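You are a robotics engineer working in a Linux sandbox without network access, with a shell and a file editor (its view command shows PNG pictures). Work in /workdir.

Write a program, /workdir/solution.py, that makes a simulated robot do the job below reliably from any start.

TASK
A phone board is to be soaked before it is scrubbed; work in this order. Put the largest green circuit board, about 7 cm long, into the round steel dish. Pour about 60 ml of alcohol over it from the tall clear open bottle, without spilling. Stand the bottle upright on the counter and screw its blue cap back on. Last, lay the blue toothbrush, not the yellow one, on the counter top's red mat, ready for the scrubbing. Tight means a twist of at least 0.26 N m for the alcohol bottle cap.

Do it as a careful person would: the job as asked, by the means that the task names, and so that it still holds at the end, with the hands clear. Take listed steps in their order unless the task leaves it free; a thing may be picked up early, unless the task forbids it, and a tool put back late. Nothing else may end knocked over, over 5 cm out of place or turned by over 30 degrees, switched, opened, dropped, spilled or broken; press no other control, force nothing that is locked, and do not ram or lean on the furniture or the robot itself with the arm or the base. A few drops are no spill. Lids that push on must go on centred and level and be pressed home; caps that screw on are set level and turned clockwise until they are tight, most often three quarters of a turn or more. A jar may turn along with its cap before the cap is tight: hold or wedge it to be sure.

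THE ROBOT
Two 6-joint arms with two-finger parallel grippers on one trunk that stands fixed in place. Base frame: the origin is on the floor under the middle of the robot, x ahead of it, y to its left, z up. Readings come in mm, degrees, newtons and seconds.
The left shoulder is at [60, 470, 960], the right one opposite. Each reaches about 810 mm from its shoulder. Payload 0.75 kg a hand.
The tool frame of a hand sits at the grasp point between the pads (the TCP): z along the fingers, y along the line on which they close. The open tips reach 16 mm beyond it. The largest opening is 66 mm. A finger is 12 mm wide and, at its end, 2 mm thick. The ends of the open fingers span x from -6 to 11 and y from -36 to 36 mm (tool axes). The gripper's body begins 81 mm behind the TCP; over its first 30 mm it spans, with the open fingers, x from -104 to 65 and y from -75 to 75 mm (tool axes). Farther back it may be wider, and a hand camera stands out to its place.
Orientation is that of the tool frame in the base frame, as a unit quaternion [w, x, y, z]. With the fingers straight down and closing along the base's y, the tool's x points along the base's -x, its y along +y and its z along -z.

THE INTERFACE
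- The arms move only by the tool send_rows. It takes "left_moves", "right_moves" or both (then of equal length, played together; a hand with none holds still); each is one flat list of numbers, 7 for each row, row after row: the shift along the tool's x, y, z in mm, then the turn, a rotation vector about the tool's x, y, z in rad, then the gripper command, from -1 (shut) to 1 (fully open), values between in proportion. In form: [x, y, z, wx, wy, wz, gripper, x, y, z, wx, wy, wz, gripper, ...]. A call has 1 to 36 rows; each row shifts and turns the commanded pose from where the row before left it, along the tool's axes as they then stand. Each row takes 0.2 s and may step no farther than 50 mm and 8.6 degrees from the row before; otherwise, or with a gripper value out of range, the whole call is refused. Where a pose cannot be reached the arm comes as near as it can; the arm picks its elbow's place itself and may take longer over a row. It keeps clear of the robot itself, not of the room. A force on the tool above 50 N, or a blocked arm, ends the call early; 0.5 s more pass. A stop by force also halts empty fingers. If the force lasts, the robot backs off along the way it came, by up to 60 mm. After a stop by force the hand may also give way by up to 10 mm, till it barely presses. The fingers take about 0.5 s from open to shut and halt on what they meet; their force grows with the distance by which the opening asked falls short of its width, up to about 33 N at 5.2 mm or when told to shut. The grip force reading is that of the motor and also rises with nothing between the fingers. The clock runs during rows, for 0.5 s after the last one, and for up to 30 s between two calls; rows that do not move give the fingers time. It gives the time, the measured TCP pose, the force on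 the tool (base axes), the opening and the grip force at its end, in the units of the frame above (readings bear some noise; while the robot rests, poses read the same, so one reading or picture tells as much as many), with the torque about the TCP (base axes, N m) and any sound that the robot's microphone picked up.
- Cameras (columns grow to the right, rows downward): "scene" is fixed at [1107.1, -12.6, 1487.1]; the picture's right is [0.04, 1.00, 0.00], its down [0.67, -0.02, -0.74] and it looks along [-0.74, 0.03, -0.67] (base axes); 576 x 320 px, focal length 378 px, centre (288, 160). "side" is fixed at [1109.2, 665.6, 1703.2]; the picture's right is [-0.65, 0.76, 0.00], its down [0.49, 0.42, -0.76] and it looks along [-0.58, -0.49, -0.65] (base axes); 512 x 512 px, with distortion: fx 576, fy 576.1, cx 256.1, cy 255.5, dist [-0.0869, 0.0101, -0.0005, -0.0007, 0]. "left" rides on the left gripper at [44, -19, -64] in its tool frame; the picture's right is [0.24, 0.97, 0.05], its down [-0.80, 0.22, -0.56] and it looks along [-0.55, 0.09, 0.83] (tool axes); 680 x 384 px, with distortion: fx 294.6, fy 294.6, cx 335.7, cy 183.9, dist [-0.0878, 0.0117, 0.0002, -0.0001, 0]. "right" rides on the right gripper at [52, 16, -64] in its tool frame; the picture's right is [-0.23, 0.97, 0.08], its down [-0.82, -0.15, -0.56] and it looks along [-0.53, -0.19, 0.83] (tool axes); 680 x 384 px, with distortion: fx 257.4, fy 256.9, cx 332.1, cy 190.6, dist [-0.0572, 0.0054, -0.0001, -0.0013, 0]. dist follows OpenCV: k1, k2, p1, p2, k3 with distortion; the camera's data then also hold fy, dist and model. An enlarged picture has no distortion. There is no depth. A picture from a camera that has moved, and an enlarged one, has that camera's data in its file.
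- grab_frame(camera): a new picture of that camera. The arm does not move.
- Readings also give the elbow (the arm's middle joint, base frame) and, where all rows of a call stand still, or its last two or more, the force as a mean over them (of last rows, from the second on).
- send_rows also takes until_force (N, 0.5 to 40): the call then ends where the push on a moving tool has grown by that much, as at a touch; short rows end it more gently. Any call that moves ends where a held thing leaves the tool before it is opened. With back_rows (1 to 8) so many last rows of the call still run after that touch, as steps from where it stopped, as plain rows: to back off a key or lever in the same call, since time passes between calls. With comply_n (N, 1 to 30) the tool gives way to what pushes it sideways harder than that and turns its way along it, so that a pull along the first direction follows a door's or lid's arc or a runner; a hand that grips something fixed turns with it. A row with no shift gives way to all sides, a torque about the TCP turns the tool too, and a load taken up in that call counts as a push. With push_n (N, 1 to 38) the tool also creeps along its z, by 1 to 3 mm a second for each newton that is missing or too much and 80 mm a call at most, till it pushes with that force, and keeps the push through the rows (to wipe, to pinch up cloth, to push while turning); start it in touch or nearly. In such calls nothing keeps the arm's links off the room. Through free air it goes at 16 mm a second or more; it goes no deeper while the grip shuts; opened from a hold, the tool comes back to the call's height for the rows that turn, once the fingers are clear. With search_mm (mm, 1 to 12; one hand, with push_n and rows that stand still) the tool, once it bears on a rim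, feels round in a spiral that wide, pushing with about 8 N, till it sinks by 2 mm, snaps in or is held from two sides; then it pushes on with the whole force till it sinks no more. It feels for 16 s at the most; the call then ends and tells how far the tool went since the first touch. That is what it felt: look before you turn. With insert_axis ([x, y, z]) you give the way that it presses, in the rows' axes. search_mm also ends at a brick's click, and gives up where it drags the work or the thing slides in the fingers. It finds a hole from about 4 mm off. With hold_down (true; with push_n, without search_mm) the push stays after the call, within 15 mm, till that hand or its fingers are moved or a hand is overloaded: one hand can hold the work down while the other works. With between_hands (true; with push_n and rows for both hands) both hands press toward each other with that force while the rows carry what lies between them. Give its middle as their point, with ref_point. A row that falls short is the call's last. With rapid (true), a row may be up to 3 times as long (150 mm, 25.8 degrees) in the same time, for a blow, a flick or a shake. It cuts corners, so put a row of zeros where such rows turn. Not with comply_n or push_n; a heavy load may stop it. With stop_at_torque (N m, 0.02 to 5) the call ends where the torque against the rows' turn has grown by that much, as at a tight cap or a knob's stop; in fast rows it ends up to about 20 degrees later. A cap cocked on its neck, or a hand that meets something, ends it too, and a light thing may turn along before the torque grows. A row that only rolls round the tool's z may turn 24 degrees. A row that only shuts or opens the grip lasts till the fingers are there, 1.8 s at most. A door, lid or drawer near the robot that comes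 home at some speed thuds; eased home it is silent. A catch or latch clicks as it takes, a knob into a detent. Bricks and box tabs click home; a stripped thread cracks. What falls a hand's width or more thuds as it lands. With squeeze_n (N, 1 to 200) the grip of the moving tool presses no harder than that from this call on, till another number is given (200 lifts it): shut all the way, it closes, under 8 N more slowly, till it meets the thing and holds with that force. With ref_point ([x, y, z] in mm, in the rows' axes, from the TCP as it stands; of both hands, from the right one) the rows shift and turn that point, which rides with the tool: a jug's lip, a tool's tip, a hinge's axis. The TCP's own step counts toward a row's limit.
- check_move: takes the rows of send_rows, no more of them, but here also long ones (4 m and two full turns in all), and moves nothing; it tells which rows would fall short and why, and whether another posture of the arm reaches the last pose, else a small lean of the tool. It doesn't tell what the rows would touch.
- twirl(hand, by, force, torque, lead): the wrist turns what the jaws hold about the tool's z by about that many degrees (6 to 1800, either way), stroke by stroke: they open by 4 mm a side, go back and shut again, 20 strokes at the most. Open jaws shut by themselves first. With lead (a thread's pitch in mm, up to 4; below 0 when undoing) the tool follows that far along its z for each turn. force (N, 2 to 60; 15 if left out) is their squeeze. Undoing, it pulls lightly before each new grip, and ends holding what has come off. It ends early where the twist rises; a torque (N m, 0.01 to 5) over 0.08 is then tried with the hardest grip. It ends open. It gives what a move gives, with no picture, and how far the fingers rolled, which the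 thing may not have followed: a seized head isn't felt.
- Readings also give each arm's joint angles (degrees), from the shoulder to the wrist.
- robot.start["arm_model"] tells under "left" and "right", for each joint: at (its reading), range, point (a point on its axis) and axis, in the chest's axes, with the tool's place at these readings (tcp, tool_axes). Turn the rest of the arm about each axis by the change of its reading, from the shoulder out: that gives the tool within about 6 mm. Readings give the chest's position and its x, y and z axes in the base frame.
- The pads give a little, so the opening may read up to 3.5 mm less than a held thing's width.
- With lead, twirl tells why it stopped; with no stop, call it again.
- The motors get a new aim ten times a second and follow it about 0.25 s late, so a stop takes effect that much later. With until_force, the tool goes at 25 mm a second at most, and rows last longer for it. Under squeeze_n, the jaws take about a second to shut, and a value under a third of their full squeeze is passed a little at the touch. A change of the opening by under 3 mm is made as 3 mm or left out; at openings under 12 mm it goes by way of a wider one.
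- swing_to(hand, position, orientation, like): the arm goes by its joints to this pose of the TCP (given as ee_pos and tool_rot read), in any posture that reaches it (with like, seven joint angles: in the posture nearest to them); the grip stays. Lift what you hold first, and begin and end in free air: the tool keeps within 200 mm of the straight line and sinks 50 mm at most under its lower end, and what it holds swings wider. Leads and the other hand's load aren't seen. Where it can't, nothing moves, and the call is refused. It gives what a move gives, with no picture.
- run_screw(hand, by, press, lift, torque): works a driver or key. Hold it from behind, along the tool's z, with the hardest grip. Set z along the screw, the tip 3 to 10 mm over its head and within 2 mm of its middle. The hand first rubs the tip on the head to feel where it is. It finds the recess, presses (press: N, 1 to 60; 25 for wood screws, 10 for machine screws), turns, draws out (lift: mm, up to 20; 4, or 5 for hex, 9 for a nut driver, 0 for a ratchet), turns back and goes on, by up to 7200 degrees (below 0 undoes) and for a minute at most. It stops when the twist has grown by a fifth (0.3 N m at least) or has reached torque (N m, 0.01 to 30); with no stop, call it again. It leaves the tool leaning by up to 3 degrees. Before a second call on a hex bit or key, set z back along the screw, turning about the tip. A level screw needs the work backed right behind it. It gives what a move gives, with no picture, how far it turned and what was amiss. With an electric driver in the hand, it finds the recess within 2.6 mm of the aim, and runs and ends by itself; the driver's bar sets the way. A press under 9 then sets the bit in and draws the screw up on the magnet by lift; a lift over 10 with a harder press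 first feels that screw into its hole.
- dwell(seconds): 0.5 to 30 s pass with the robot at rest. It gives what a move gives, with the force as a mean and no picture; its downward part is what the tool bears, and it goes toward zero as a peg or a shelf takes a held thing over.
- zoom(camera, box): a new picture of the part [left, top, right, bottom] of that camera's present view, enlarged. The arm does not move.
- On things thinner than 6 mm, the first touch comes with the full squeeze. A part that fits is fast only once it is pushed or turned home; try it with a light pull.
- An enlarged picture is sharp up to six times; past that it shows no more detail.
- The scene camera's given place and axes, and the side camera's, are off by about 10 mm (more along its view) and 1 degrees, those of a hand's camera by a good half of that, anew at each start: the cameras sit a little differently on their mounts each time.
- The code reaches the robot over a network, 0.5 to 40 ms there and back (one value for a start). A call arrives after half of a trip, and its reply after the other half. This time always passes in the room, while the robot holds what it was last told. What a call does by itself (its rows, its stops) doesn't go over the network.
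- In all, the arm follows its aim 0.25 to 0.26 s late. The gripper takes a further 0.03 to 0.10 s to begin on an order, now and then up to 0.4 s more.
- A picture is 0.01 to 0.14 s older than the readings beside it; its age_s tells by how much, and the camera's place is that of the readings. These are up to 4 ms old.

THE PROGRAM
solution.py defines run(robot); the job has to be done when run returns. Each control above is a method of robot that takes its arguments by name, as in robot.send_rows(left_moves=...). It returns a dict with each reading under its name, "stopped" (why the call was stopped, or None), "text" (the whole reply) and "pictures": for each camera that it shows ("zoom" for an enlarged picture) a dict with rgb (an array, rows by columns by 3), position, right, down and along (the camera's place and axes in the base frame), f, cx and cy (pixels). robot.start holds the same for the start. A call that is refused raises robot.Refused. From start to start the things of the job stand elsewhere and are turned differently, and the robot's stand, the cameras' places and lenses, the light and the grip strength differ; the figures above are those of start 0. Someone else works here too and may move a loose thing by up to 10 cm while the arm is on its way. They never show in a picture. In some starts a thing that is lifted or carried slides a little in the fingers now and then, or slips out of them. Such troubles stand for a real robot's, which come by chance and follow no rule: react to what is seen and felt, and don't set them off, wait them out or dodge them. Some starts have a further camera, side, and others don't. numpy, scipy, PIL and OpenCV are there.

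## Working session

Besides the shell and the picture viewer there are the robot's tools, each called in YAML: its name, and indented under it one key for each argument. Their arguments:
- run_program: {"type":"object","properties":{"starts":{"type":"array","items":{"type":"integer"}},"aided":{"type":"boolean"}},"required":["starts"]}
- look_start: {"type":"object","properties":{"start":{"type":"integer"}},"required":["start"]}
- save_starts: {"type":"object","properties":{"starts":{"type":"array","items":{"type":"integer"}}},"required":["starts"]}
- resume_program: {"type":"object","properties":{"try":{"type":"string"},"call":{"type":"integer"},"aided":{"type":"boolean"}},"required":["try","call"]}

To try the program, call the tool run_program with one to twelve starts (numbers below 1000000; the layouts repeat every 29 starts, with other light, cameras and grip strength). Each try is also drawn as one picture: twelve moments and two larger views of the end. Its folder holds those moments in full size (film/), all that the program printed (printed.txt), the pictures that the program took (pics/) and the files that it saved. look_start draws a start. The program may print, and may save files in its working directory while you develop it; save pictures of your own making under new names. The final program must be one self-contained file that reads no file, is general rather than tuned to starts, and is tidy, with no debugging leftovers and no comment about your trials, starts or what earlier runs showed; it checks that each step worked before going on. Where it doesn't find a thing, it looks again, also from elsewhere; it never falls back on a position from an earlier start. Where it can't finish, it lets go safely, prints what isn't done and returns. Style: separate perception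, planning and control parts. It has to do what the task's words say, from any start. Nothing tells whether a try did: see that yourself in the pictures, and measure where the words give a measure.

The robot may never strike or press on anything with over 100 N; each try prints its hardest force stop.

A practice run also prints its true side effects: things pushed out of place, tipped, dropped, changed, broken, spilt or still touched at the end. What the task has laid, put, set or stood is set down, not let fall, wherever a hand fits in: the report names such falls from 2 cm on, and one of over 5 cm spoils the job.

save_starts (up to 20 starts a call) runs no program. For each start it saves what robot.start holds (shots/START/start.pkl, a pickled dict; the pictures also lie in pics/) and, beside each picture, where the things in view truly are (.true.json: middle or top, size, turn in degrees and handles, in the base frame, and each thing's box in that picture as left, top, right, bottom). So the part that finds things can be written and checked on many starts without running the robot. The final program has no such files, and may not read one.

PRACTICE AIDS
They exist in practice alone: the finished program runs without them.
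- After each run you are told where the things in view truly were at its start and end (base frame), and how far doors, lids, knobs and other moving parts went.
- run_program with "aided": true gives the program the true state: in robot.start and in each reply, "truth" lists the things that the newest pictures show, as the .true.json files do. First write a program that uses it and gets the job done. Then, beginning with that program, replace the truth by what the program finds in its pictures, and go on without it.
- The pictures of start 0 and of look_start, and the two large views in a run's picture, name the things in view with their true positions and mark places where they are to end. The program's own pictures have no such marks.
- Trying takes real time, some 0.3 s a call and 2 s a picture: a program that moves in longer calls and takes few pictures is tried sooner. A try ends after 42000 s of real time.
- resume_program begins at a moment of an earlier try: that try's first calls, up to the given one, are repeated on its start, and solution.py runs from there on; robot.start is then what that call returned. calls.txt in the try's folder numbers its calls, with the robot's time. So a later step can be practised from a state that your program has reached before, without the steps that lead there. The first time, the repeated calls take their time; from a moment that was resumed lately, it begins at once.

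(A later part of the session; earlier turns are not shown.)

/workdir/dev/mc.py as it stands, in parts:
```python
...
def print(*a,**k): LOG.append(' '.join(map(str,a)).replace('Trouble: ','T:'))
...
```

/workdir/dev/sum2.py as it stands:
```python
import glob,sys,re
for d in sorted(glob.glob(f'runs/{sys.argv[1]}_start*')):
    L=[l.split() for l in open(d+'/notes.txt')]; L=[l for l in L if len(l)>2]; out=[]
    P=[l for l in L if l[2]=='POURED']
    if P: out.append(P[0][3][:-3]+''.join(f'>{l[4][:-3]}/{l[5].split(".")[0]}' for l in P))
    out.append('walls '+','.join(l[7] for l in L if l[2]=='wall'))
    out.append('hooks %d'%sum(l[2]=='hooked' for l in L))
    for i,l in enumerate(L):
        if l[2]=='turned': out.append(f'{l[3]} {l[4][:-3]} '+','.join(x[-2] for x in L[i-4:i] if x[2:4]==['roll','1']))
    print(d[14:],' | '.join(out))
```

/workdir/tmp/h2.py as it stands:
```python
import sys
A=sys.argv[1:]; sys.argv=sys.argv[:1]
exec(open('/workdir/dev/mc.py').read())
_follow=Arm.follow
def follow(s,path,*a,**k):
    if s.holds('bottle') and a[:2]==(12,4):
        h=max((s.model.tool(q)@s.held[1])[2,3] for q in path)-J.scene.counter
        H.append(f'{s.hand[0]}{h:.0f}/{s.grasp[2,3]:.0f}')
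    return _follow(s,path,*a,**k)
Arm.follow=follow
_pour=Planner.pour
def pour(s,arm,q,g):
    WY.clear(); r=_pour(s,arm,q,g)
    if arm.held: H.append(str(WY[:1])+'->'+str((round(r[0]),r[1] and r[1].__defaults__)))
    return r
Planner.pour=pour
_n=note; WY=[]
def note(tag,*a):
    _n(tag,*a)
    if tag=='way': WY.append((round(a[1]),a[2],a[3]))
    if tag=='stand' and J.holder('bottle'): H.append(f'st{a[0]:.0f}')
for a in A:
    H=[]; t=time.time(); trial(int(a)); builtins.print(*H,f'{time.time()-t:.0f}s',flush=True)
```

run_program:
  starts: [507,204,501,502,509,513]

```text
start 507: the program ran to its end; ended at 491 s after 263 calls; force stops 0; side effects: none; picture: runs/053_start507/film.png
truly, at the start (base frame, mm): donor board middle [366.0, 77.0, 789.0], turned 97.0 degrees; steel wash dish middle [451.0, 150.0, 809.0], turned -109.0 degrees; alcohol bottle middle [488.0, -63.0, 862.0], turned 82.0 degrees; repair counter top [634.0, 113.0, 788.0], turned 92.0 degrees; old toothbrush middle [461.0, -316.0, 795.0], turned -2.0 degrees; red heat mat top [588.0, -131.0, 789.0], turned 92.0 degrees; alcohol bottle cap middle [357.0, -181.0, 796.0], turned 150.0 degrees; black glue cap middle [552.0, 104.0, 799.0], turned -88.0 degrees; black glue tube middle [554.0, 64.0, 794.0], turned -88.0 degrees; clear glue cap middle [587.0, 105.0, 799.0], turned -88.0 degrees; clear glue tube middle [589.0, 65.0, 794.0], turned -88.0 degrees; hex screwdriver middle [633.0, 85.0, 838.0], turned 92.0 degrees; tripoint screwdriver middle [635.0, 66.0, 838.0], turned 92.0 degrees; star screwdriver middle [633.0, 43.0, 838.0], turned 92.0 degrees; cross screwdriver middle [633.0, 23.0, 838.0], turned 92.0 degrees; screen warmer plug middle [585.0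, 281.0, 820.0], turned 92.0 degrees
truly, at the end (base frame, mm): donor board middle [459.0, 154.0, 793.0], turned 89.0 degrees; steel wash dish middle [451.0, 150.0, 809.0], turned -109.0 degrees; alcohol bottle middle [334.0, -73.0, 862.0], turned 23.0 degrees; repair counter top [634.0, 113.0, 788.0], turned 92.0 degrees; old toothbrush middle [586.0, -127.0, 797.0], turned 93.0 degrees; red heat mat top [588.0, -131.0, 789.0], turned 92.0 degrees; earpiece drawer middle [596.0, 551.0, 951.0], slid to 0.0 (shut 0.0, open 90.0); motor drawer middle [596.0, 551.0, 902.0], slid to 0.0 (shut 0.0, open 90.0); dispenser dish middle [624.0, -369.0, 886.0], slid to -0.0 (shut 0.0, open 5.0); cell charger plug middle [582.0, 370.0, 820.0], turned 92.0 degrees; UV lamp plug middle [580.0, 458.0, 820.0], turned 92.0 degrees; alcohol bottle cap middle [334.0, -73.0, 931.0], turned 28.0 degrees; screen warmer plug middle [585.0, 281.0, 820.0], turned 92.0 degrees; hot-air station plug middle [609.0, -448.0, 820.0], turned 92.0 degrees; sponge middle [548.0, -525.0, 804.0]; shield drawer middle [596.0, 551.0, 853.0], slid to 0.0 (shut 0.0, open 90.0)
truly, parts that move: earpiece drawer slides from 0 (shut) to 90 (open) mm: 0 at the start, 0 to 0 on the way, 0 at the end; motor drawer slides from 0 (shut) to 90 (open) mm: 0 at the start, 0 to 0 on the way, 0 at the end; shield drawer slides from 0 (shut) to 90 (open) mm: 0 at the start, 0 to 0 on the way, 0 at the end; sim tray drawer slides from 0 (shut) to 90 (open) mm: 0 at the start, 0 to 0 on the way, 0 at the end; dispenser dish slides from 0 (shut) to 5 (open) mm: -0 at the start, -0 to -0 on the way, -0 at the end
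Trouble: the left arm stopped: stopped in row 6 (left hand): the held thing left the tool; the commanded pose is now the measured one.
Poured 57 ml.
Done.

start 204: the program ran to its end; ended at 467 s after 252 calls; force stops 0; side effects: none; picture: runs/053_start204/film.png
truly, at the start (base frame, mm): donor board middle [438.0, 235.0, 785.0], turned 117.0 degrees; steel wash dish middle [388.0, 133.0, 804.0], turned 37.0 degrees; alcohol bottle middle [375.0, -55.0, 857.0], turned 100.0 degrees; repair counter top [637.0, 100.0, 783.0], turned 85.0 degrees; old toothbrush middle [435.0, -432.0, 790.0], turned -89.0 degrees; red heat mat top [553.0, -133.0, 785.0], turned 86.0 degrees; alcohol bottle cap middle [333.0, -186.0, 791.0], turned 134.0 degrees; black glue cap middle [556.0, 103.0, 795.0], turned -95.0 degrees; black glue tube middle [552.0, 60.0, 790.0], turned -95.0 degrees; dispenser dish middle [562.0, -358.0, 881.0], slid to -0.0 (shut 0.0, open 5.0); clear glue cap middle [590.0, 100.0, 795.0], turned -95.0 degrees; hex screwdriver middle [632.0, 73.0, 834.0], turned 85.0 degrees; clear glue tube middle [587.0, 57.0, 790.0], turned -95.0 degrees; tripoint screwdriver middle [633.0, 54.0, 834.0], turned 85.0 degrees; screen warmer plug middle [608.0, 272.0, 816.0], turned 85.0 degrees; star screwdriver middle [631.0, 33.0, 834.0], turned 85.0 degrees
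truly, at the end (base frame, mm): donor board middle [392.0, 137.0, 789.0], turned 121.0 degrees; steel wash dish middle [388.0, 133.0, 804.0], turned 37.0 degrees; alcohol bottle middle [321.0, -56.0, 857.0], turned 121.0 degrees; repair counter top [637.0, 100.0, 783.0], turned 85.0 degrees; old toothbrush middle [548.0, -135.0, 792.0], turned -94.0 degrees; red heat mat top [553.0, -133.0, 785.0], turned 86.0 degrees; dispenser dish middle [562.0, -358.0, 881.0], slid to -0.0 (shut 0.0, open 5.0); hot-air station plug middle [547.0, -454.0, 816.0], turned 85.0 degrees; alcohol dispenser middle [562.0, -358.0, 828.0], turned 112.0 degrees; sponge middle [500.0, -547.0, 799.0]; cell charger plug middle [616.0, 361.0, 816.0], turned 85.0 degrees; alcohol bottle cap middle [321.0, -56.0, 926.0], turned 23.0 degrees; UV lamp plug middle [624.0, 449.0, 816.0], turned 85.0 degrees; screen warmer plug middle [608.0, 272.0, 816.0], turned 85.0 degrees; flux tub lid middle [605.0, -294.0, 813.0], turned 97.0 degrees; flux tub middle [605.0, -294.0, 799.0], turned 97.0 degrees
truly, parts that move: dispenser dish slides from 0 (shut) to 5 (open) mm: -0 at the start, -0 to -0 on the way, -0 at the end
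Poured 59 ml.
Done.

start 501: the program ran to its end; ended at 457 s after 235 calls; force stops 0; side effects: none; picture: runs/053_start501/film.png
truly, at the start (base frame, mm): donor board middle [410.0, 356.0, 779.0], turned -93.0 degrees; steel wash dish middle [403.0, 128.0, 798.0], turned 18.0 degrees; alcohol bottle middle [496.0, -17.0, 851.0], turned 29.0 degrees; repair counter top [702.0, 158.0, 777.0], turned 92.0 degrees; old toothbrush middle [509.0, -216.0, 784.0], turned 80.0 degrees; red heat mat top [645.0, -88.0, 779.0], turned 96.0 degrees; alcohol bottle cap middle [439.0, -161.0, 785.0], turned 32.0 degrees; black glue cap middle [621.0, 153.0, 790.0], turned -88.0 degrees; dispenser dish middle [689.0, -321.0, 875.0], slid to -0.0 (shut 0.0, open 5.0); black glue tube middle [622.0, 108.0, 784.0], turned -88.0 degrees
truly, at the end (base frame, mm): donor board middle [396.0, 125.0, 783.0], turned -91.0 degrees; steel wash dish middle [403.0, 128.0, 798.0], turned 18.0 degrees; alcohol bottle middle [390.0, -57.0, 851.0], turned 41.0 degrees; repair counter top [702.0, 158.0, 777.0], turned 92.0 degrees; old toothbrush middle [641.0, -88.0, 786.0], turned -84.0 degrees; red heat mat top [643.0, -88.0, 779.0], turned 96.0 degrees; alcohol bottle cap middle [390.0, -57.0, 921.0], turned -107.0 degrees; earpiece drawer middle [663.0, 596.0, 941.0], slid to -0.0 (shut 0.0, open 90.0); cell charger plug middle [650.0, 414.0, 810.0], turned 92.0 degrees; screen warmer plug middle [652.0, 325.0, 810.0], turned 92.0 degrees; UV lamp plug middle [647.0, 502.0, 810.0], turned 92.0 degrees; dispenser dish middle [689.0, -321.0, 875.0], slid to -0.0 (shut 0.0, open 5.0); motor drawer middle [663.0, 596.0, 892.0], slid to 0.0 (shut 0.0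, open 90.0); hot-air station plug middle [679.0, -403.0, 810.0], turned 92.0 degrees; sponge middle [645.0, -508.0, 793.0]; ringer drawer middle [661.0, 677.0, 941.0], slid to 0.0 (shut 0.0, open 90.0)
truly, parts that move: dispenser dish slides from 0 (shut) to 5 (open) mm: -0 at the start, -0 to -0 on the way, -0 at the end; earpiece drawer slides from 0 (shut) to 90 (open) mm: -0 at the start, -0 to -0 on the way, -0 at the end; motor drawer slides from 0 (shut) to 90 (open) mm: 0 at the start, 0 to 0 on the way, 0 at the end; ringer drawer slides from 0 (shut) to 90 (open) mm: 0 at the start, 0 to 0 on the way, 0 at the end; shield drawer slides from 0 (shut) to 90 (open) mm: 0 at the start, 0 to 0 on the way, 0 at the end; usb drawer slides from 0 (shut) to 90 (open) mm: 0 at the start, 0 to 0 on the way, 0 at the end; sim tray drawer slides from 0 (shut) to 90 (open) mm: 0 at the start, 0 to 0 on the way, 0 at the end
Trouble: the board isn't where it was.
Poured 56 ml.
Done.

start 502: the program ran to its end; ended at 535 s after 286 calls; force stops 0; side effects: none; picture: runs/053_start502/film.png
truly, at the start (base frame, mm): donor board middle [337.0, 173.0, 783.0], turned 160.0 degrees; steel wash dish middle [442.0, 118.0, 802.0], turned 89.0 degrees; alcohol bottle middle [514.0, -62.0, 855.0], turned -145.0 degrees; repair counter top [665.0, 81.0, 781.0], turned 89.0 degrees; old toothbrush middle [402.0, -349.0, 788.0], turned -86.0 degrees; red heat mat top [609.0, -161.0, 783.0], turned 89.0 degrees; alcohol bottle cap middle [374.0, -213.0, 789.0], turned 61.0 degrees; black glue cap middle [584.0, 81.0, 794.0], turned -91.0 degrees; black glue tube middle [583.0, 35.0, 788.0], turned -91.0 degrees; clear glue cap middle [619.0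, 80.0, 794.0], turned -91.0 degrees; screen warmer plug middle [623.0, 251.0, 814.0], turned 89.0 degrees; clear glue tube middle [618.0, 35.0, 788.0], turned -91.0 degrees; hex screwdriver middle [662.0, 53.0, 831.0], turned 89.0 degrees; tripoint screwdriver middle [664.0, 35.0, 831.0], turned 89.0 degrees; star screwdriver middle [663.0, 12.0, 831.0], turned 89.0 degrees; cross screwdriver middle [661.0, -9.0, 831.0], turned 89.0 degrees
truly, at the end (base frame, mm): donor board middle [440.0, 124.0, 787.0], turned 160.0 degrees; steel wash dish middle [441.0, 118.0, 802.0], turned 89.0 degrees; alcohol bottle middle [373.0, -102.0, 855.0], turned 171.0 degrees; repair counter top [665.0, 81.0, 781.0], turned 89.0 degrees; old toothbrush middle [606.0, -160.0, 790.0], turned -93.0 degrees; red heat mat top [609.0, -161.0, 783.0], turned 89.0 degrees; alcohol bottle cap middle [373.0, -102.0, 925.0], turned -136.0 degrees; earpiece drawer middle [647.0, 521.0, 945.0], slid to -0.0 (shut 0.0, open 90.0); dispenser dish middle [640.0, -393.0, 879.0], slid to -0.0 (shut 0.0, open 5.0); motor drawer middle [647.0, 521.0, 896.0], slid to 0.0 (shut 0.0, open 90.0); UV lamp plug middle [626.0, 428.0, 814.0], turned 89.0 degrees; hot-air station plug middle [617.0, -478.0, 814.0], turned 89.0 degrees; cell charger plug middle [625.0, 340.0, 814.0], turned 89.0 degrees; sponge middle [540.0, -574.0, 797.0]; alcohol dispenser middle [640.0, -393.0, 826.0], turned 93.0 degrees; screen warmer plug middle [623.0, 251.0, 814.0], turned 89.0 degrees
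truly, parts that move: earpiece drawer slides from 0 (shut) to 90 (open) mm: -0 at the start, -0 to -0 on the way, -0 at the end; motor drawer slides from 0 (shut) to 90 (open) mm: 0 at the start, 0 to 0 on the way, 0 at the end; dispenser dish slides from 0 (shut) to 5 (open) mm: -0 at the start, -0 to -0 on the way, -0 at the end
Trouble: the board isn't where it was.
Poured 57 ml.
Trouble: the brush isn't where it was.
Trouble: the right arm stopped: stopped in row 5 (right hand): the held thing left the tool; the commanded pose is now the measured one.
Done.

start 509: the program ran to its end; ended at 434 s after 237 calls; force stops 0; side effects: none; picture: runs/053_start509/film.png
truly, at the start (base frame, mm): donor board middle [315.0, 348.0, 785.0], turned -30.0 degrees; steel wash dish middle [431.0, 157.0, 805.0], turned 53.0 degrees; alcohol bottle middle [365.0, -9.0, 857.0], turned -32.0 degrees; repair counter top [620.0, 237.0, 784.0], turned 96.0 degrees; old toothbrush middle [415.0, -211.0, 791.0], turned 143.0 degrees; red heat mat top [565.0, -15.0, 785.0], turned 83.0 degrees; alcohol bottle cap middle [387.0, -99.0, 791.0], turned 93.0 degrees; black glue cap middle [539.0, 224.0, 796.0], turned -84.0 degrees; dispenser dish middle [643.0, -237.0, 882.0], slid to -0.0 (shut 0.0, open 5.0); black glue tube middle [544.0, 182.0, 790.0], turned -84.0 degrees; hex screwdriver middle [620.0, 213.0, 840.0], turned 96.0 degrees; toothbrush middle [626.0, -23.0, 793.0], turned 84.0 degrees; tripoint screwdriver middle [625.0, 192.0, 840.0], turned 96.0 degrees; clear glue cap middle [574.0, 228.0, 796.0], turned -84.0 degrees; star screwdriver middle [625.0, 168.0, 840.0], turned 96.0 degrees; screen warmer plug middle [557.0, 400.0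, 816.0], turned 96.0 degrees
truly, at the end (base frame, mm): donor board middle [432.0, 148.0, 789.0], turned -28.0 degrees; steel wash dish middle [431.0, 157.0, 805.0], turned 53.0 degrees; alcohol bottle middle [339.0, 19.0, 857.0], turned -36.0 degrees; repair counter top [620.0, 237.0, 784.0], turned 96.0 degrees; old toothbrush middle [566.0, -13.0, 793.0], turned -97.0 degrees; red heat mat top [565.0, -15.0, 785.0], turned 83.0 degrees; screen warmer plug middle [557.0, 400.0, 816.0], turned 96.0 degrees; cell charger plug middle [547.0, 489.0, 816.0], turned 96.0 degrees; earpiece drawer middle [546.0, 671.0, 947.0], slid to -0.0 (shut 0.0, open 90.0); UV lamp plug middle [538.0, 576.0, 816.0], turned 96.0 degrees; sponge middle [578.0, -416.0, 800.0]; motor drawer middle [546.0, 671.0, 898.0], slid to -0.0 (shut 0.0, open 90.0); dispenser dish middle [643.0, -237.0, 882.0], slid to -0.0 (shut 0.0, open 5.0); hot-air station plug middle [643.0, -324.0, 816.0], turned 96.0 degrees; black glue cap middle [539.0, 224.0, 796.0], turned -84.0 degrees; alcohol bottle cap middle [339.0, 19.0, 927.0], turned -34.0 degrees
truly, parts that move: dispenser dish slides from 0 (shut) to 5 (open) mm: -0 at the start, -0 to -0 on the way, -0 at the end; earpiece drawer slides from 0 (shut) to 90 (open) mm: -0 at the start, -0 to -0 on the way, -0 at the end; motor drawer slides from 0 (shut) to 90 (open) mm: -0 at the start, -0 to -0 on the way, -0 at the end
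Poured 57 ml.
Done.

start 513: the program ran to its end; ended at 463 s after 242 calls; force stops 0; side effects: none; picture: runs/053_start513/film.png
truly, at the start (base frame, mm): donor board middle [288.0, 423.0, 783.0], turned -93.0 degrees; steel wash dish middle [405.0, 216.0, 803.0], turned 39.0 degrees; alcohol bottle middle [366.0, 4.0, 856.0], turned 177.0 degrees; repair counter top [623.0, 229.0, 782.0], turned 96.0 degrees; old toothbrush middle [445.0, -275.0, 789.0], turned -165.0 degrees; red heat mat top [588.0, -11.0, 784.0], turned 94.0 degrees; alcohol bottle cap middle [367.0, -91.0, 790.0], turned 53.0 degrees; black glue cap middle [542.0, 216.0, 794.0], turned -84.0 degrees; black glue tube middle [547.0, 174.0, 788.0], turned -84.0 degrees
truly, at the end (base frame, mm): donor board middle [399.0, 213.0, 787.0], turned -88.0 degrees; steel wash dish middle [405.0, 216.0, 803.0], turned 39.0 degrees; alcohol bottle middle [363.0, -181.0, 856.0], turned 165.0 degrees; repair counter top [623.0, 229.0, 782.0], turned 96.0 degrees; old toothbrush middle [588.0, -9.0, 791.0], turned 94.0 degrees; red heat mat top [588.0, -11.0, 784.0], turned 94.0 degrees; alcohol bottle cap middle [363.0, -181.0, 925.0], turned -66.0 degrees; screen warmer plug middle [562.0, 392.0, 815.0], turned 96.0 degrees; cell charger plug middle [553.0, 481.0, 815.0], turned 96.0 degrees; UV lamp plug middle [544.0, 569.0, 815.0], turned 96.0 degrees; sponge middle [583.0, -440.0, 798.0]; dispenser dish middle [649.0, -252.0, 880.0], slid to -0.0 (shut 0.0, open 5.0); hot-air station plug middle [640.0, -332.0, 815.0], turned 96.0 degrees; black glue cap middle [542.0, 216.0, 794.0], turned -84.0 degrees; shield drawer middle [553.0, 663.0, 847.0], slid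 to 0.0 (shut 0.0, open 90.0); cell charger cord middle [626.0, 501.0, 802.0]
truly, parts that move: shield drawer slides from 0 (shut) to 90 (open) mm: 0 at the start, 0 to 0 on the way, 0 at the end; dispenser dish slides from 0 (shut) to 5 (open) mm: -0 at the start, -0 to -0 on the way, -0 at the end; sprung contact pins slides from 0 (shut) to 3 (open) mm: -0 at the start, -0 to -0 on the way, -0 at the end; sim tray drawer slides from 0 (shut) to 90 (open) mm: 0 at the start, 0 to 0 on the way, 0 at the end
Poured 62 ml.
Done.
```

```bash
cd /workdir && cp tmp/final_v3.py solution.py; python dev/sum2.py 053; grep -H " slide " runs/053*/notes.txt | cut -c10-; awk '/step pour_alcohol/,/step screw/' runs/053_start507/notes.txt | grep -v " way \| creep \| touch " | cut -c1-140
```

```text
204 172>135/134>113/118>113/113 | walls 1.04,1.03,1.19,1.12 | hooks 1 | True 275 0.10,0.19,0.43,0.56
501 166>128/129>106/110 | walls 1.36,1.49,1.40 | hooks 1 | True 277 0.10,0.26,0.45,0.69
502 154>114/111>95/97 | walls 1.33,1.22,0.94 | hooks 1 | True 277 0.10,0.17,0.46,0.55
507 150>110/106>88/93 | walls 1.40,0.73,0.22,0.71 | hooks 1 | True 294 0.07,0.19,0.33,0.59
509 153>113/110>91/96 | walls 1.48,1.43,1.15 | hooks 1 | True 281 0.12,0.24,0.37,0.63
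513 130>93/92>71/68 | walls 1.12,0.33,0.51 | hooks 1 | True 280 0.05,0.09,0.31,0.55
start204/notes.txt:99 197.3 slide (1.234499378848562, 0.9984265424306182) True
start204/notes.txt:114 230.2 slide (12.436509574244118, 6.042297219450005) True
start204/notes.txt:136 269.5 slide (2.388031405908728, 1.232429687630434) True
start204/notes.txt:148 293.6 slide (2.388031405908602, 1.2324296876304337) True
start501/notes.txt:103 206.9 slide (1.2955084914805183e-13, 7.937240683364804e-16) True
start501/notes.txt:115 235.1 slide (0.7934807288354253, 0.26364956587886373) True
start501/notes.txt:126 259.3 slide (0.7934807288353731, 0.2636495658788657) True
start502/notes.txt:104 220.4 slide (3.2673771190312735e-14, 6.692588065104875e-16) True
start502/notes.txt:116 249.0 slide (0.7532240470547752, 0.19445646741107186) True
start502/notes.txt:127 272.5 slide (0.2003326251698651, 0.47810292531562676) True
start507/notes.txt:122 244.6 slide (5.107218991891062e-14, 2.3962360664516508e-15) True
start507/notes.txt:135 275.2 slide (3.3612655199683585, 4.0002174818494485) True
start507/notes.txt:146 298.1 slide (3.361265519968313, 4.0002174818494485) True
start509/notes.txt:93 181.6 slide (1.202752313651606e-13, 4.099012426086e-15) True
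start509/notes.txt:106 211.8 slide (1.5195481843169738e-13, 5.343006345840622e-15) True
start509/notes.txt:118 236.4 slide (9.567891179197249, 7.031575592552842) True
start513/notes.txt:100 202.0 slide (1.3028366672756413e-13, 3.243295120371065e-16) False
start513/notes.txt:114 234.0 slide (1.138367924060225e-13, 7.149981456680199e-15) False
start513/notes.txt:126 259.3 slide (3.0788876584239397e-13, 7.585556506380344e-15) False
107 209.2 step pour_alcohol 
108 215.6 stand 58.65 16
108 215.6 stand 20.51 16
112 229.3 confirm bottle inf 0.97 [-0.3  0.4 -0.3] 0.00 V112
114 231.1 confirm bottle inf 0.95 [-0.  -0.   0.2] 0.00 V114
118 237.6 hold bottle 53.90
119 237.6 fingers bottle 0.77 [0. 0. 0.] [0. 0. 0.] V119
121 242.6 fingers bottle 0.84 [0. 0. 0.] [0. 0. 0.] V121
122 244.6 slide (5.107218991891062e-14, 2.3962360664516508e-15) True
124 249.4 level V124 [428.4  59.2 800.2]
124 249.4 wall 0.77 86.40 150.24 1.48 1.40 
126 252.5 fingers bottle 0.86 [0. 0. 0.] [0. 0. 0.] V126
127 252.5 confirm dish inf 0.89 [-0.4  0.3  0. ] 0.00 V127
127 252.5 fingers bottle 0.94 [0. 0. 0.] [0. 0. 0.] V127
129 257.2 fingers bottle 0.90 [0. 0. 0.] [0. 0. 0.] V129
130 257.2 confirm dish inf 0.95 [-0.2  0.1  0. ] 0.00 V130
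130 257.2 fingers bottle 0.89 [0. 0. 0.] [0. 0. 0.] V130
131 263.4 top 88.25 88.44 
134 273.1 fingers bottle 0.79 [3.6 0.3 0.7] [ 0.1 -4.  -0.2] V134
135 275.2 slide (3.3612655199683585, 4.0002174818494485) True
136 275.2 level V136 [428.5  59.7 801.8]
136 275.2 wall 0.77 86.20 106.89 1.04 0.73 
136 275.2 POURED 150.24 110.71 106.89 88.44 11.00 
138 278.4 fingers bottle 0.88 [0. 0. 0.] [0. 0. 0.] V138
139 278.4 confirm dish inf 0.89 [ 0.2 -0.1  0. ] 0.00 V139
139 278.4 fingers bottle 0.93 [0. 0. 0.] [0. 0. 0.] V139
141 283.5 fingers bottle 0.86 [0. 0. 0.] [0. 0. 0.] V141
142 283.5 confirm dish inf 0.96 [0.  0.3 0. ] 0.00 V142
142 283.5 fingers bottle 0.92 [0. 0. 0.] [0. 0. 0.] V142
143 288.2 top 89.93 90.21 
146 298.1 fingers bottle 0.81 [0. 0. 0.] [0. 0. 0.] V146
146 298.1 slide (3.361265519968313, 4.0002174818494485) True
147 298.1 level V147 [428.7  59.6 800.5]
147 298.1 wall 0.77 86.20 93.10 0.52 0.22 
149 305.1 level V149 [428.7  59.6 800.5]
149 305.1 wall 0.63 86.80 93.59 1.01 0.71 
149 305.1 POURED 106.89 88.05 93.59 90.21 7.00 
149 305.1 step stand_bottle 
151 308.7 fingers bottle 0.82 [0. 0. 0.] [0. 0. 0.] V151
151 308.7 stand 20.51 16
153 317.1 fingers bottle 0.77 [0. 0. 0.] [0. 0. 0.] V153
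164 332.5 confirm bottle inf 0.90 [ 0.9 -0.7  0.1] 0.00 V164
164 332.5 step screw_cap_on 
```

View /workdir/runs/053_start507/film.png

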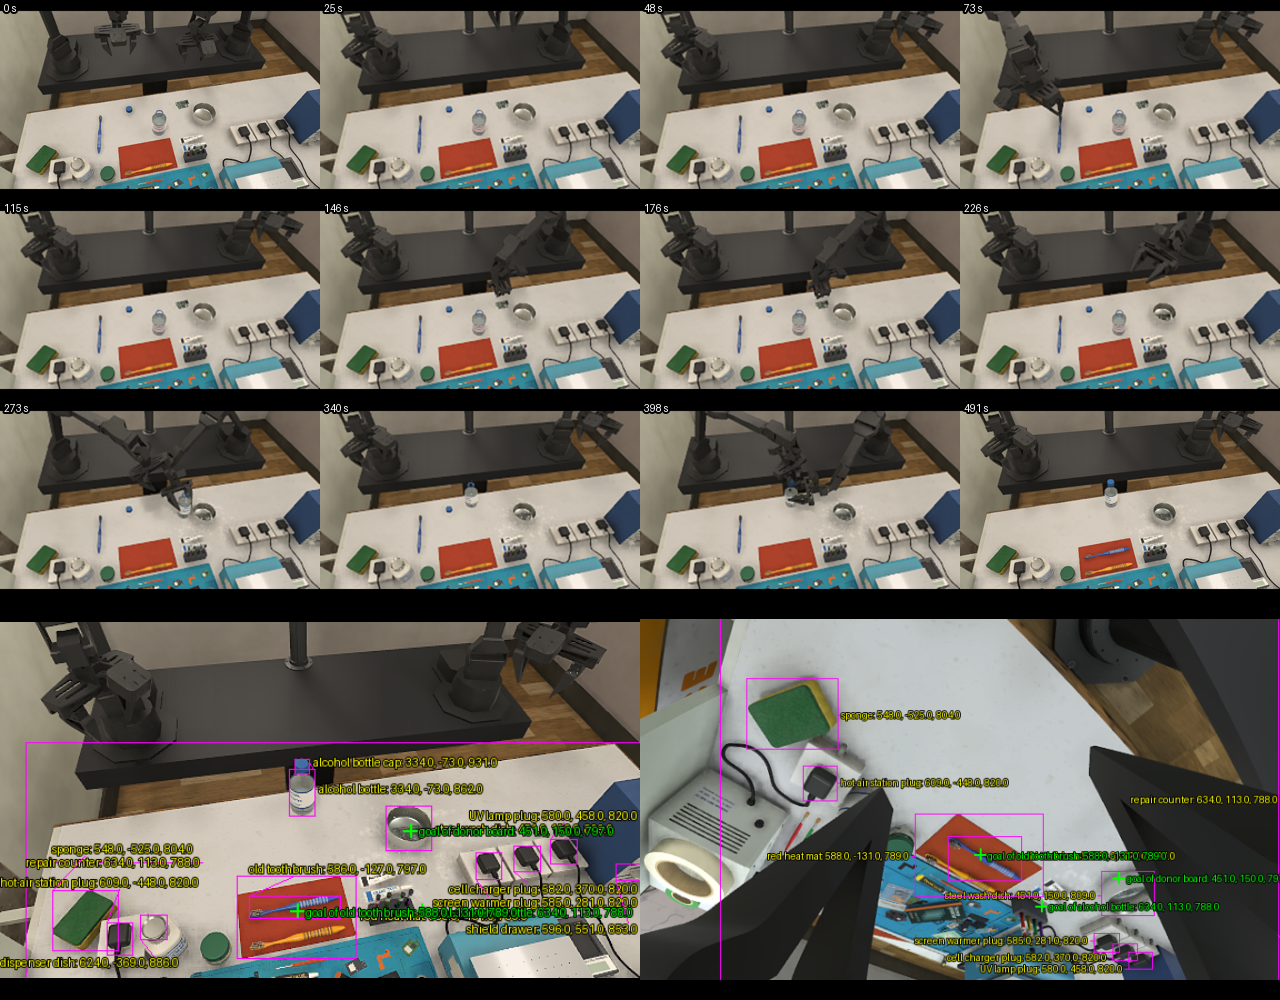

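```bash
cd /workdir && awk '$1>=113 && $1<=126' runs/053_start204/notes.txt | cut -c1-130; python - <<'E'
from PIL import Image
import glob
F=sorted(glob.glob('runs/053_start507/film/*.png')); print(F[7],F[9],F[11],Image.open(F[0]).size)
M=Image.new('RGB',(1360,384+340))
for i,f in enumerate((F[7],F[9],F[11])):
    im=Image.open(f).convert('RGB'); w,h=im.size; cx,cy=w*204/320,h*101/178; r=w*0.13
    M.paste(im.crop((int(cx-r),int(cy-r*.75),int(cx+r),int(cy+r*.75))).resize((450,338),Image.BICUBIC),(453*i,0))
P=sorted(glob.glob('runs/053_start507/pics/*_right.png')); Z=sorted(glob.glob('runs/053_start507/pics/*_zoom.png'))
n=int(Z[-1].split('/')[-1][:3]); Q=[p for p in P if int(p.split('/')[-1][:3])<n]
M.paste(Image.open(Q[-2]).convert('RGB'),(0,340)); im=Image.open(Z[-1]).convert('RGB'); im.thumbnail((680,384)); M.paste(im,(680,340))
M.save('tmp/m.png')
E
```

```text
113 228.1 fingers bottle 0.90 [ 6.4 -0.1  1.7] [ 0.  -0.6 -0. ] V113
114 230.2 slide (12.436509574244118, 6.042297219450005) True
115 231.9 touch 0 [-0.4 -0.5  0.9] 4.60
116 233.2 touch 2 [0.5 0.7 0.8] 6.50
121 240.0 creep 0 [ 0.5 -1.  -0.9] 0.32
122 241.9 hold bottle 52.00
124 244.0 fingers bottle 0.88 [ 1.  -2.  -1.1] [-0.  -1.2  0. ] V124
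126 245.8 level V126 [454.   71.5 798.6]
126 245.8 wall 0.93 86.40 134.97 1.07 1.03 
126 245.8 POURED 172.41 135.08 134.97 85.96 11.00 
runs/053_start507/film/07_226s.png runs/053_start507/film/09_340s.png runs/053_start507/film/11_491s.png (640, 400)
```

View /workdir/tmp/m.png

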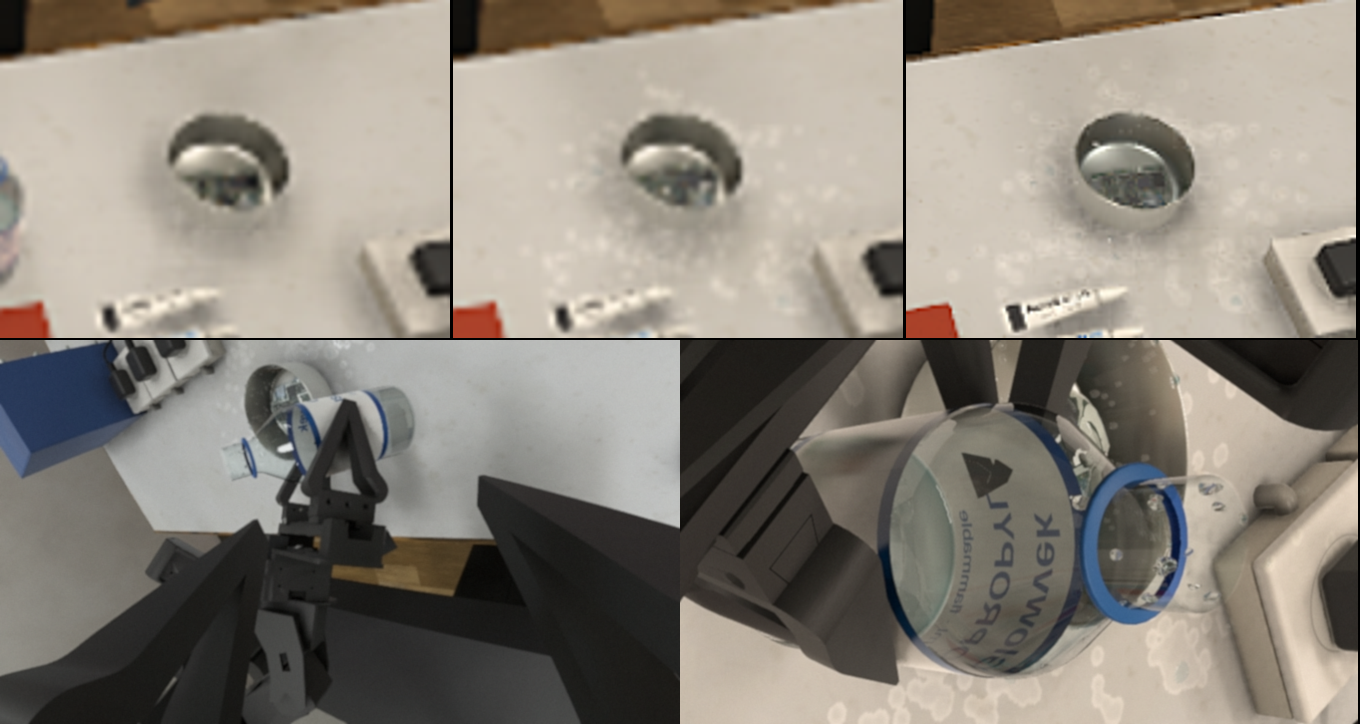

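```bash
cd /workdir && cat > tmp/h4.py <<'E'
from PIL import Image,ImageDraw
import glob,sys
R=[d for a in sys.argv[1:] for d in sorted(glob.glob(f'runs/{a}*'))]
W,H=340,200; M=Image.new('RGB',(W*5,H*((len(R)+4)//5)))
for i,d in enumerate(R):
    Z=sorted(glob.glob(d+'/pics/*_zoom.png'))
    if not Z: continue
    im=Image.open(Z[-1]).convert('RGB'); im.thumbnail((W,H)); ImageDraw.Draw(im).text((2,2),d[5:],fill=(255,255,0)); M.paste(im,(i%5*W,i//5*H))
M.save('tmp/m.png')
E
python tmp/h4.py 053 049 047
```

```text
(no output)
```

View /workdir/tmp/m.png

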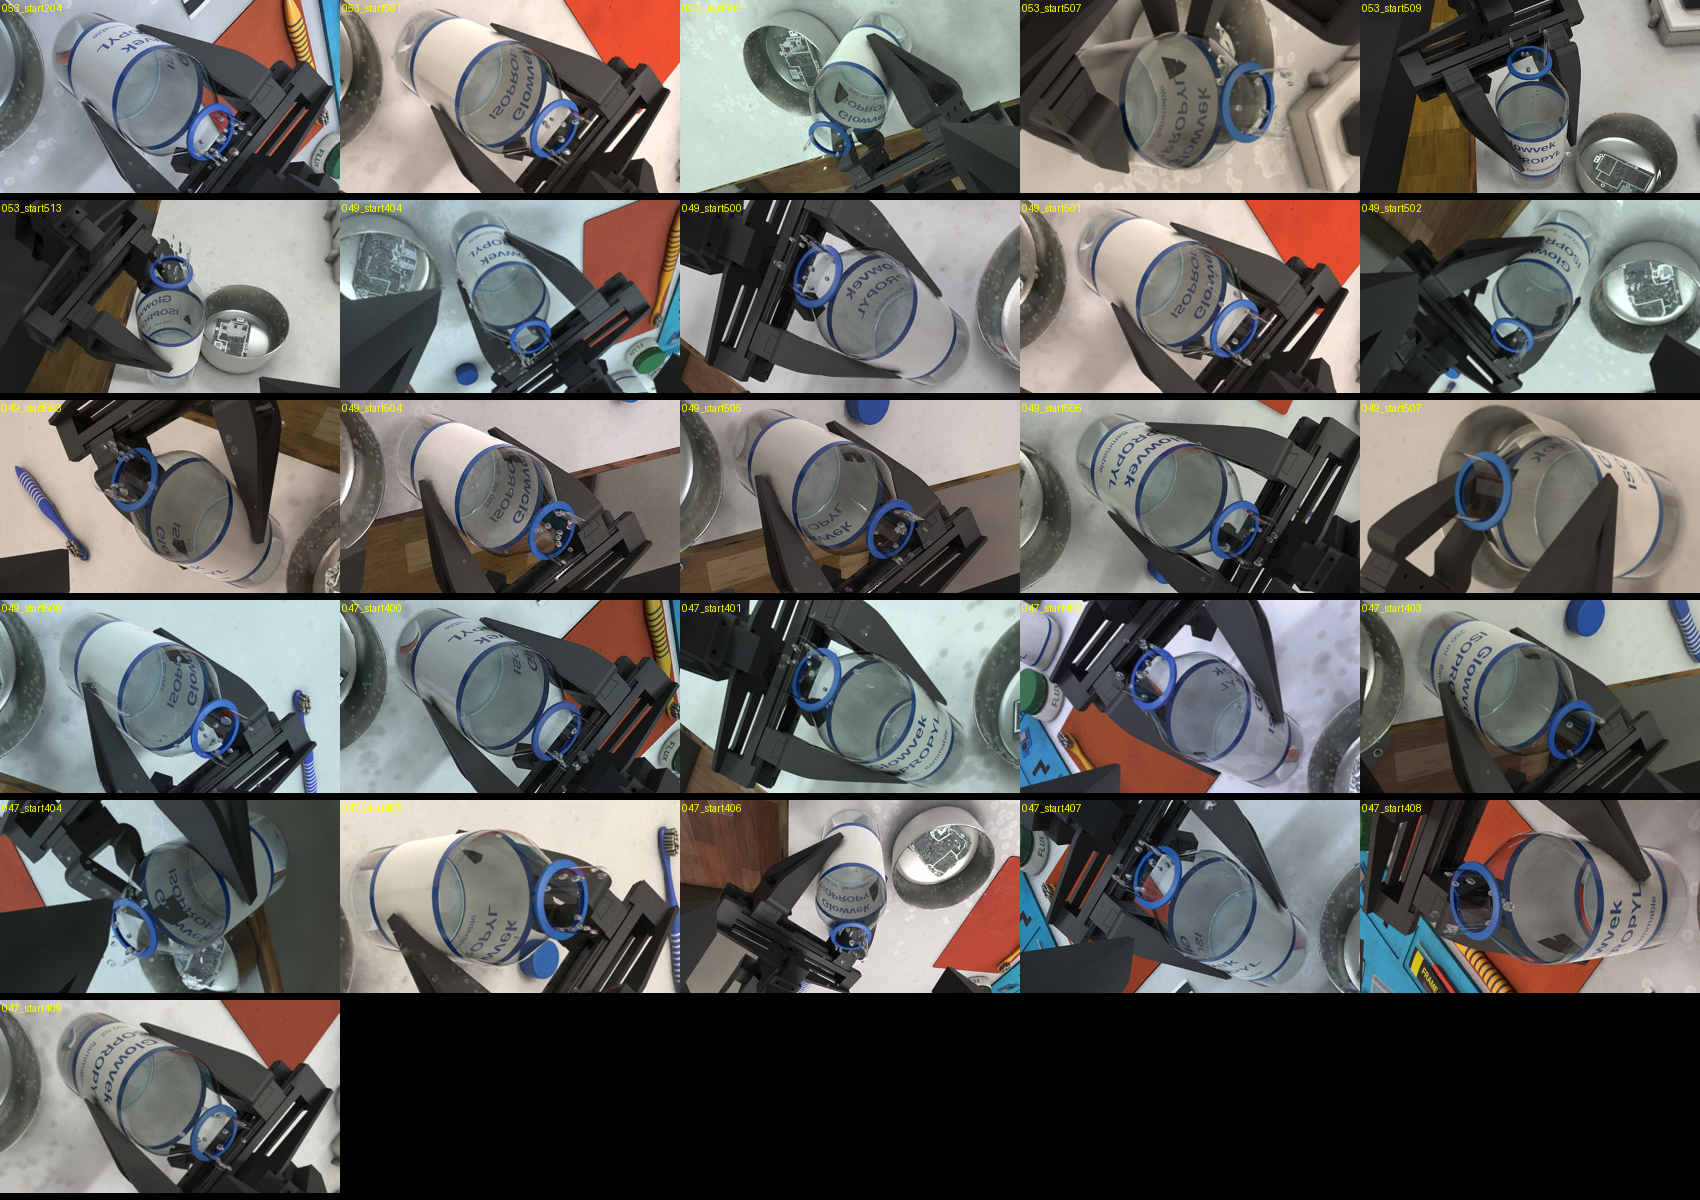

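```bash
cd /workdir && export OMP_NUM_THREADS=1 && (python dev/mc.py $(seq 29 72) $(seq 1000 1029) > tmp/mca.txt 2>&1 & python dev/mc.py $(seq 73 116) $(seq 1030 1059) > tmp/mcb.txt 2>&1; wait); cut -c1-260 tmp/mca.txt tmp/mcb.txt
```

```text
Still running in the background as job /tmp/bash_jobs.1000/0b92c7ff9ee9 (pid 25945).
```

```bash
cat /tmp/bash_jobs.1000/0b92c7ff9ee9/stdout
```

```text
29 30 31 
 32 OK brush [ 425. -191.]->[ 478. -218.] 29s 763 clutter -19 left:grip_bottle>come_to>go
33 34 35 36 37 38 39 40 41 42 43 44 45 
 46 OK dish [452. 136.]->[524. 184.] 13s 904 T:neither hand could work with the bottle where it stood.
47 48 49 50 51 52 53 
 54 OK dish [461.  70.]->[499.  94.] 8s 825 clutter -13 right:pour_alcohol>tip>turn_to
55 56 57 58 59 60 
 61 OK cap [ 358. -105.]->[ 357. -171.] 29s 768 clutter -19 left:grip_bottle>come_to>go
62 63 64 65 66 67 68 69 70 71 72 1000 1001 1002 1003 1004 1005 1006 1007 1008 1009 1010 1011 1012 1013 1014 
 1015 FAIL dish [525.  -1.]->[522. -80.] 1s 207 T:the left hand can't get at the dish. Not done: put the board into the dish; pour the alcohol over
1016 1017 1018 1019 1020 1021 1022 1023 1024 1025 1026 1027 1028 1029 
73 74 75 76 77 78 79 80 81 82 83 84 85 86 87 88 89 
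 90 OK board [277. 267.]->[335. 337.] 27s 801 clutter -19 left:grip_bottle>come_to>go
91 92 93 94 95 96 97 98 99 100 101 
 102 FAIL bottle [ 489. -159.]->[ 526. -130.] 72s 864 known -21 right:run>give_up>put_down T:the left arm doesn't reach. Not done: screw its cap on; lay the blue toothbrush on the m
103 104 105 106 107 108 109 110 111 112 113 114 115 116 1030 1031 1032 1033 1034 1035 1036 1037 1038 1039 1040 1041 1042 1043 
 1044 OK board [480. 323.]->[539. 285.] 13s 758 [dish 13 pts]
1045 1046 1047 1048 1049 1050 1051 1052 1053 1054 1055 1056 1057 1058 
 1059 OK board [465. 259.]->[560. 263.] 21s 793 clutter -26 left:attempt>put_board_in_dish>pick_up
```

```bash
cd /workdir && export OMP_NUM_THREADS=1 && (python dev/mc.py -v 102 2>&1 | cut -c1-150 | sed -n 1,50p; python tmp/h2.py 102 15 44 73 | cut -c1-400)
```

```text
Traceback (most recent call last):
  File "70_job", line 281, in attempt
  File "70_job", line 325, in pour_alcohol
  File "70_job", line 359, in take_bottle
  File "70_job", line 158, in grip_bottle
  File "70_job", line 130, in come_to
  File "70_job", line 94, in recheck
Trouble: the bottle isn't where it was

Traceback (most recent call last):
  File "70_job", line 281, in attempt
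  File "70_job", line 449, in screw_cap_on
  File "70_job", line 478, in get_ready_to_cap
  File "70_job", line 365, in move_bottle
  File "70_job", line 441, in stand_bottle
  File "70_job", line 193, in put_down
  File "/workdir/dev/mc.py", line 28, in touch
    def touch(s,tool,beyond=8): s.line(shifted(tool,-4*UP)); s.line(tool); return 0
                                ~~~~~~^^^^^^^^^^^^^^^^^^^^^
  File "/workdir/src/60_control.py", line 164, in line
    self.follow(self.path(tools), mm, degrees, free)
                ~~~~~~~~~^^^^^^^
  File "/workdir/src/60_control.py", line 159, in path
    raise Trouble(f"the {self.hand} arm doesn't reach")
Trouble: the left arm doesn't reach

Traceback (most recent call last):
  File "70_job", line 281, in attempt
  File "70_job", line 449, in screw_cap_on
  File "70_job", line 468, in get_ready_to_cap
  File "70_job", line 441, in stand_bottle
  File "70_job", line 193, in put_down
  File "/workdir/dev/mc.py", line 28, in touch
    def touch(s,tool,beyond=8): s.line(shifted(tool,-4*UP)); s.line(tool); return 0
                                ~~~~~~^^^^^^^^^^^^^^^^^^^^^
  File "/workdir/src/60_control.py", line 164, in line
    self.follow(self.path(tools), mm, degrees, free)
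                ~~~~~~~~~^^^^^^^
  File "/workdir/src/60_control.py", line 159, in path
    raise Trouble(f"the {self.hand} arm doesn't reach")
Trouble: the left arm doesn't reach

Traceback (most recent call last):
  File "70_job", line 281, in attempt
  File "70_job", line 449, in screw_cap_on
  File "70_job", line 468, in get_ready_to_cap
  File "70_job", line 441, in stand_bottle
  File "70_job", line 193, in put_down
  File "/workdir/dev/mc.py", line 28, in touch
    def touch(s,tool,beyond=8): s.line(shifted(tool,-4*UP)); s.line(tool); return 0

 102 FAIL bottle [ 489. -159.]->[ 526. -130.] 65s 864 known -21 right:run>give_up>put_down T:the left arm doesn't reach. Not done: screw its cap on; lay the blue toothbrush on the m
[(3, 5, (75, -60))]->(8, (75, -60)) r32/63 st155 r14/63 st163 l32/63 st154 l14/63 st154 l14/63 st154 l14/63 st154 l14/63 st154 l14/63 st154 l14/63 st154 l14/63 l32/63 65s
15 [(11, 5, (75, -60))]->(14, (165, -60)) r14/63 st137 r14/63 st145 l84/74 29s
44 [(11, 5, (75, -60))]->(14, (165, -60)) r14/63 st137 r14/63 st145 l84/74 30s
73 [(11, 5, (75, -60))]->(14, (165, -60)) r14/63 st137 r14/63 st145 l84/74 30s
```

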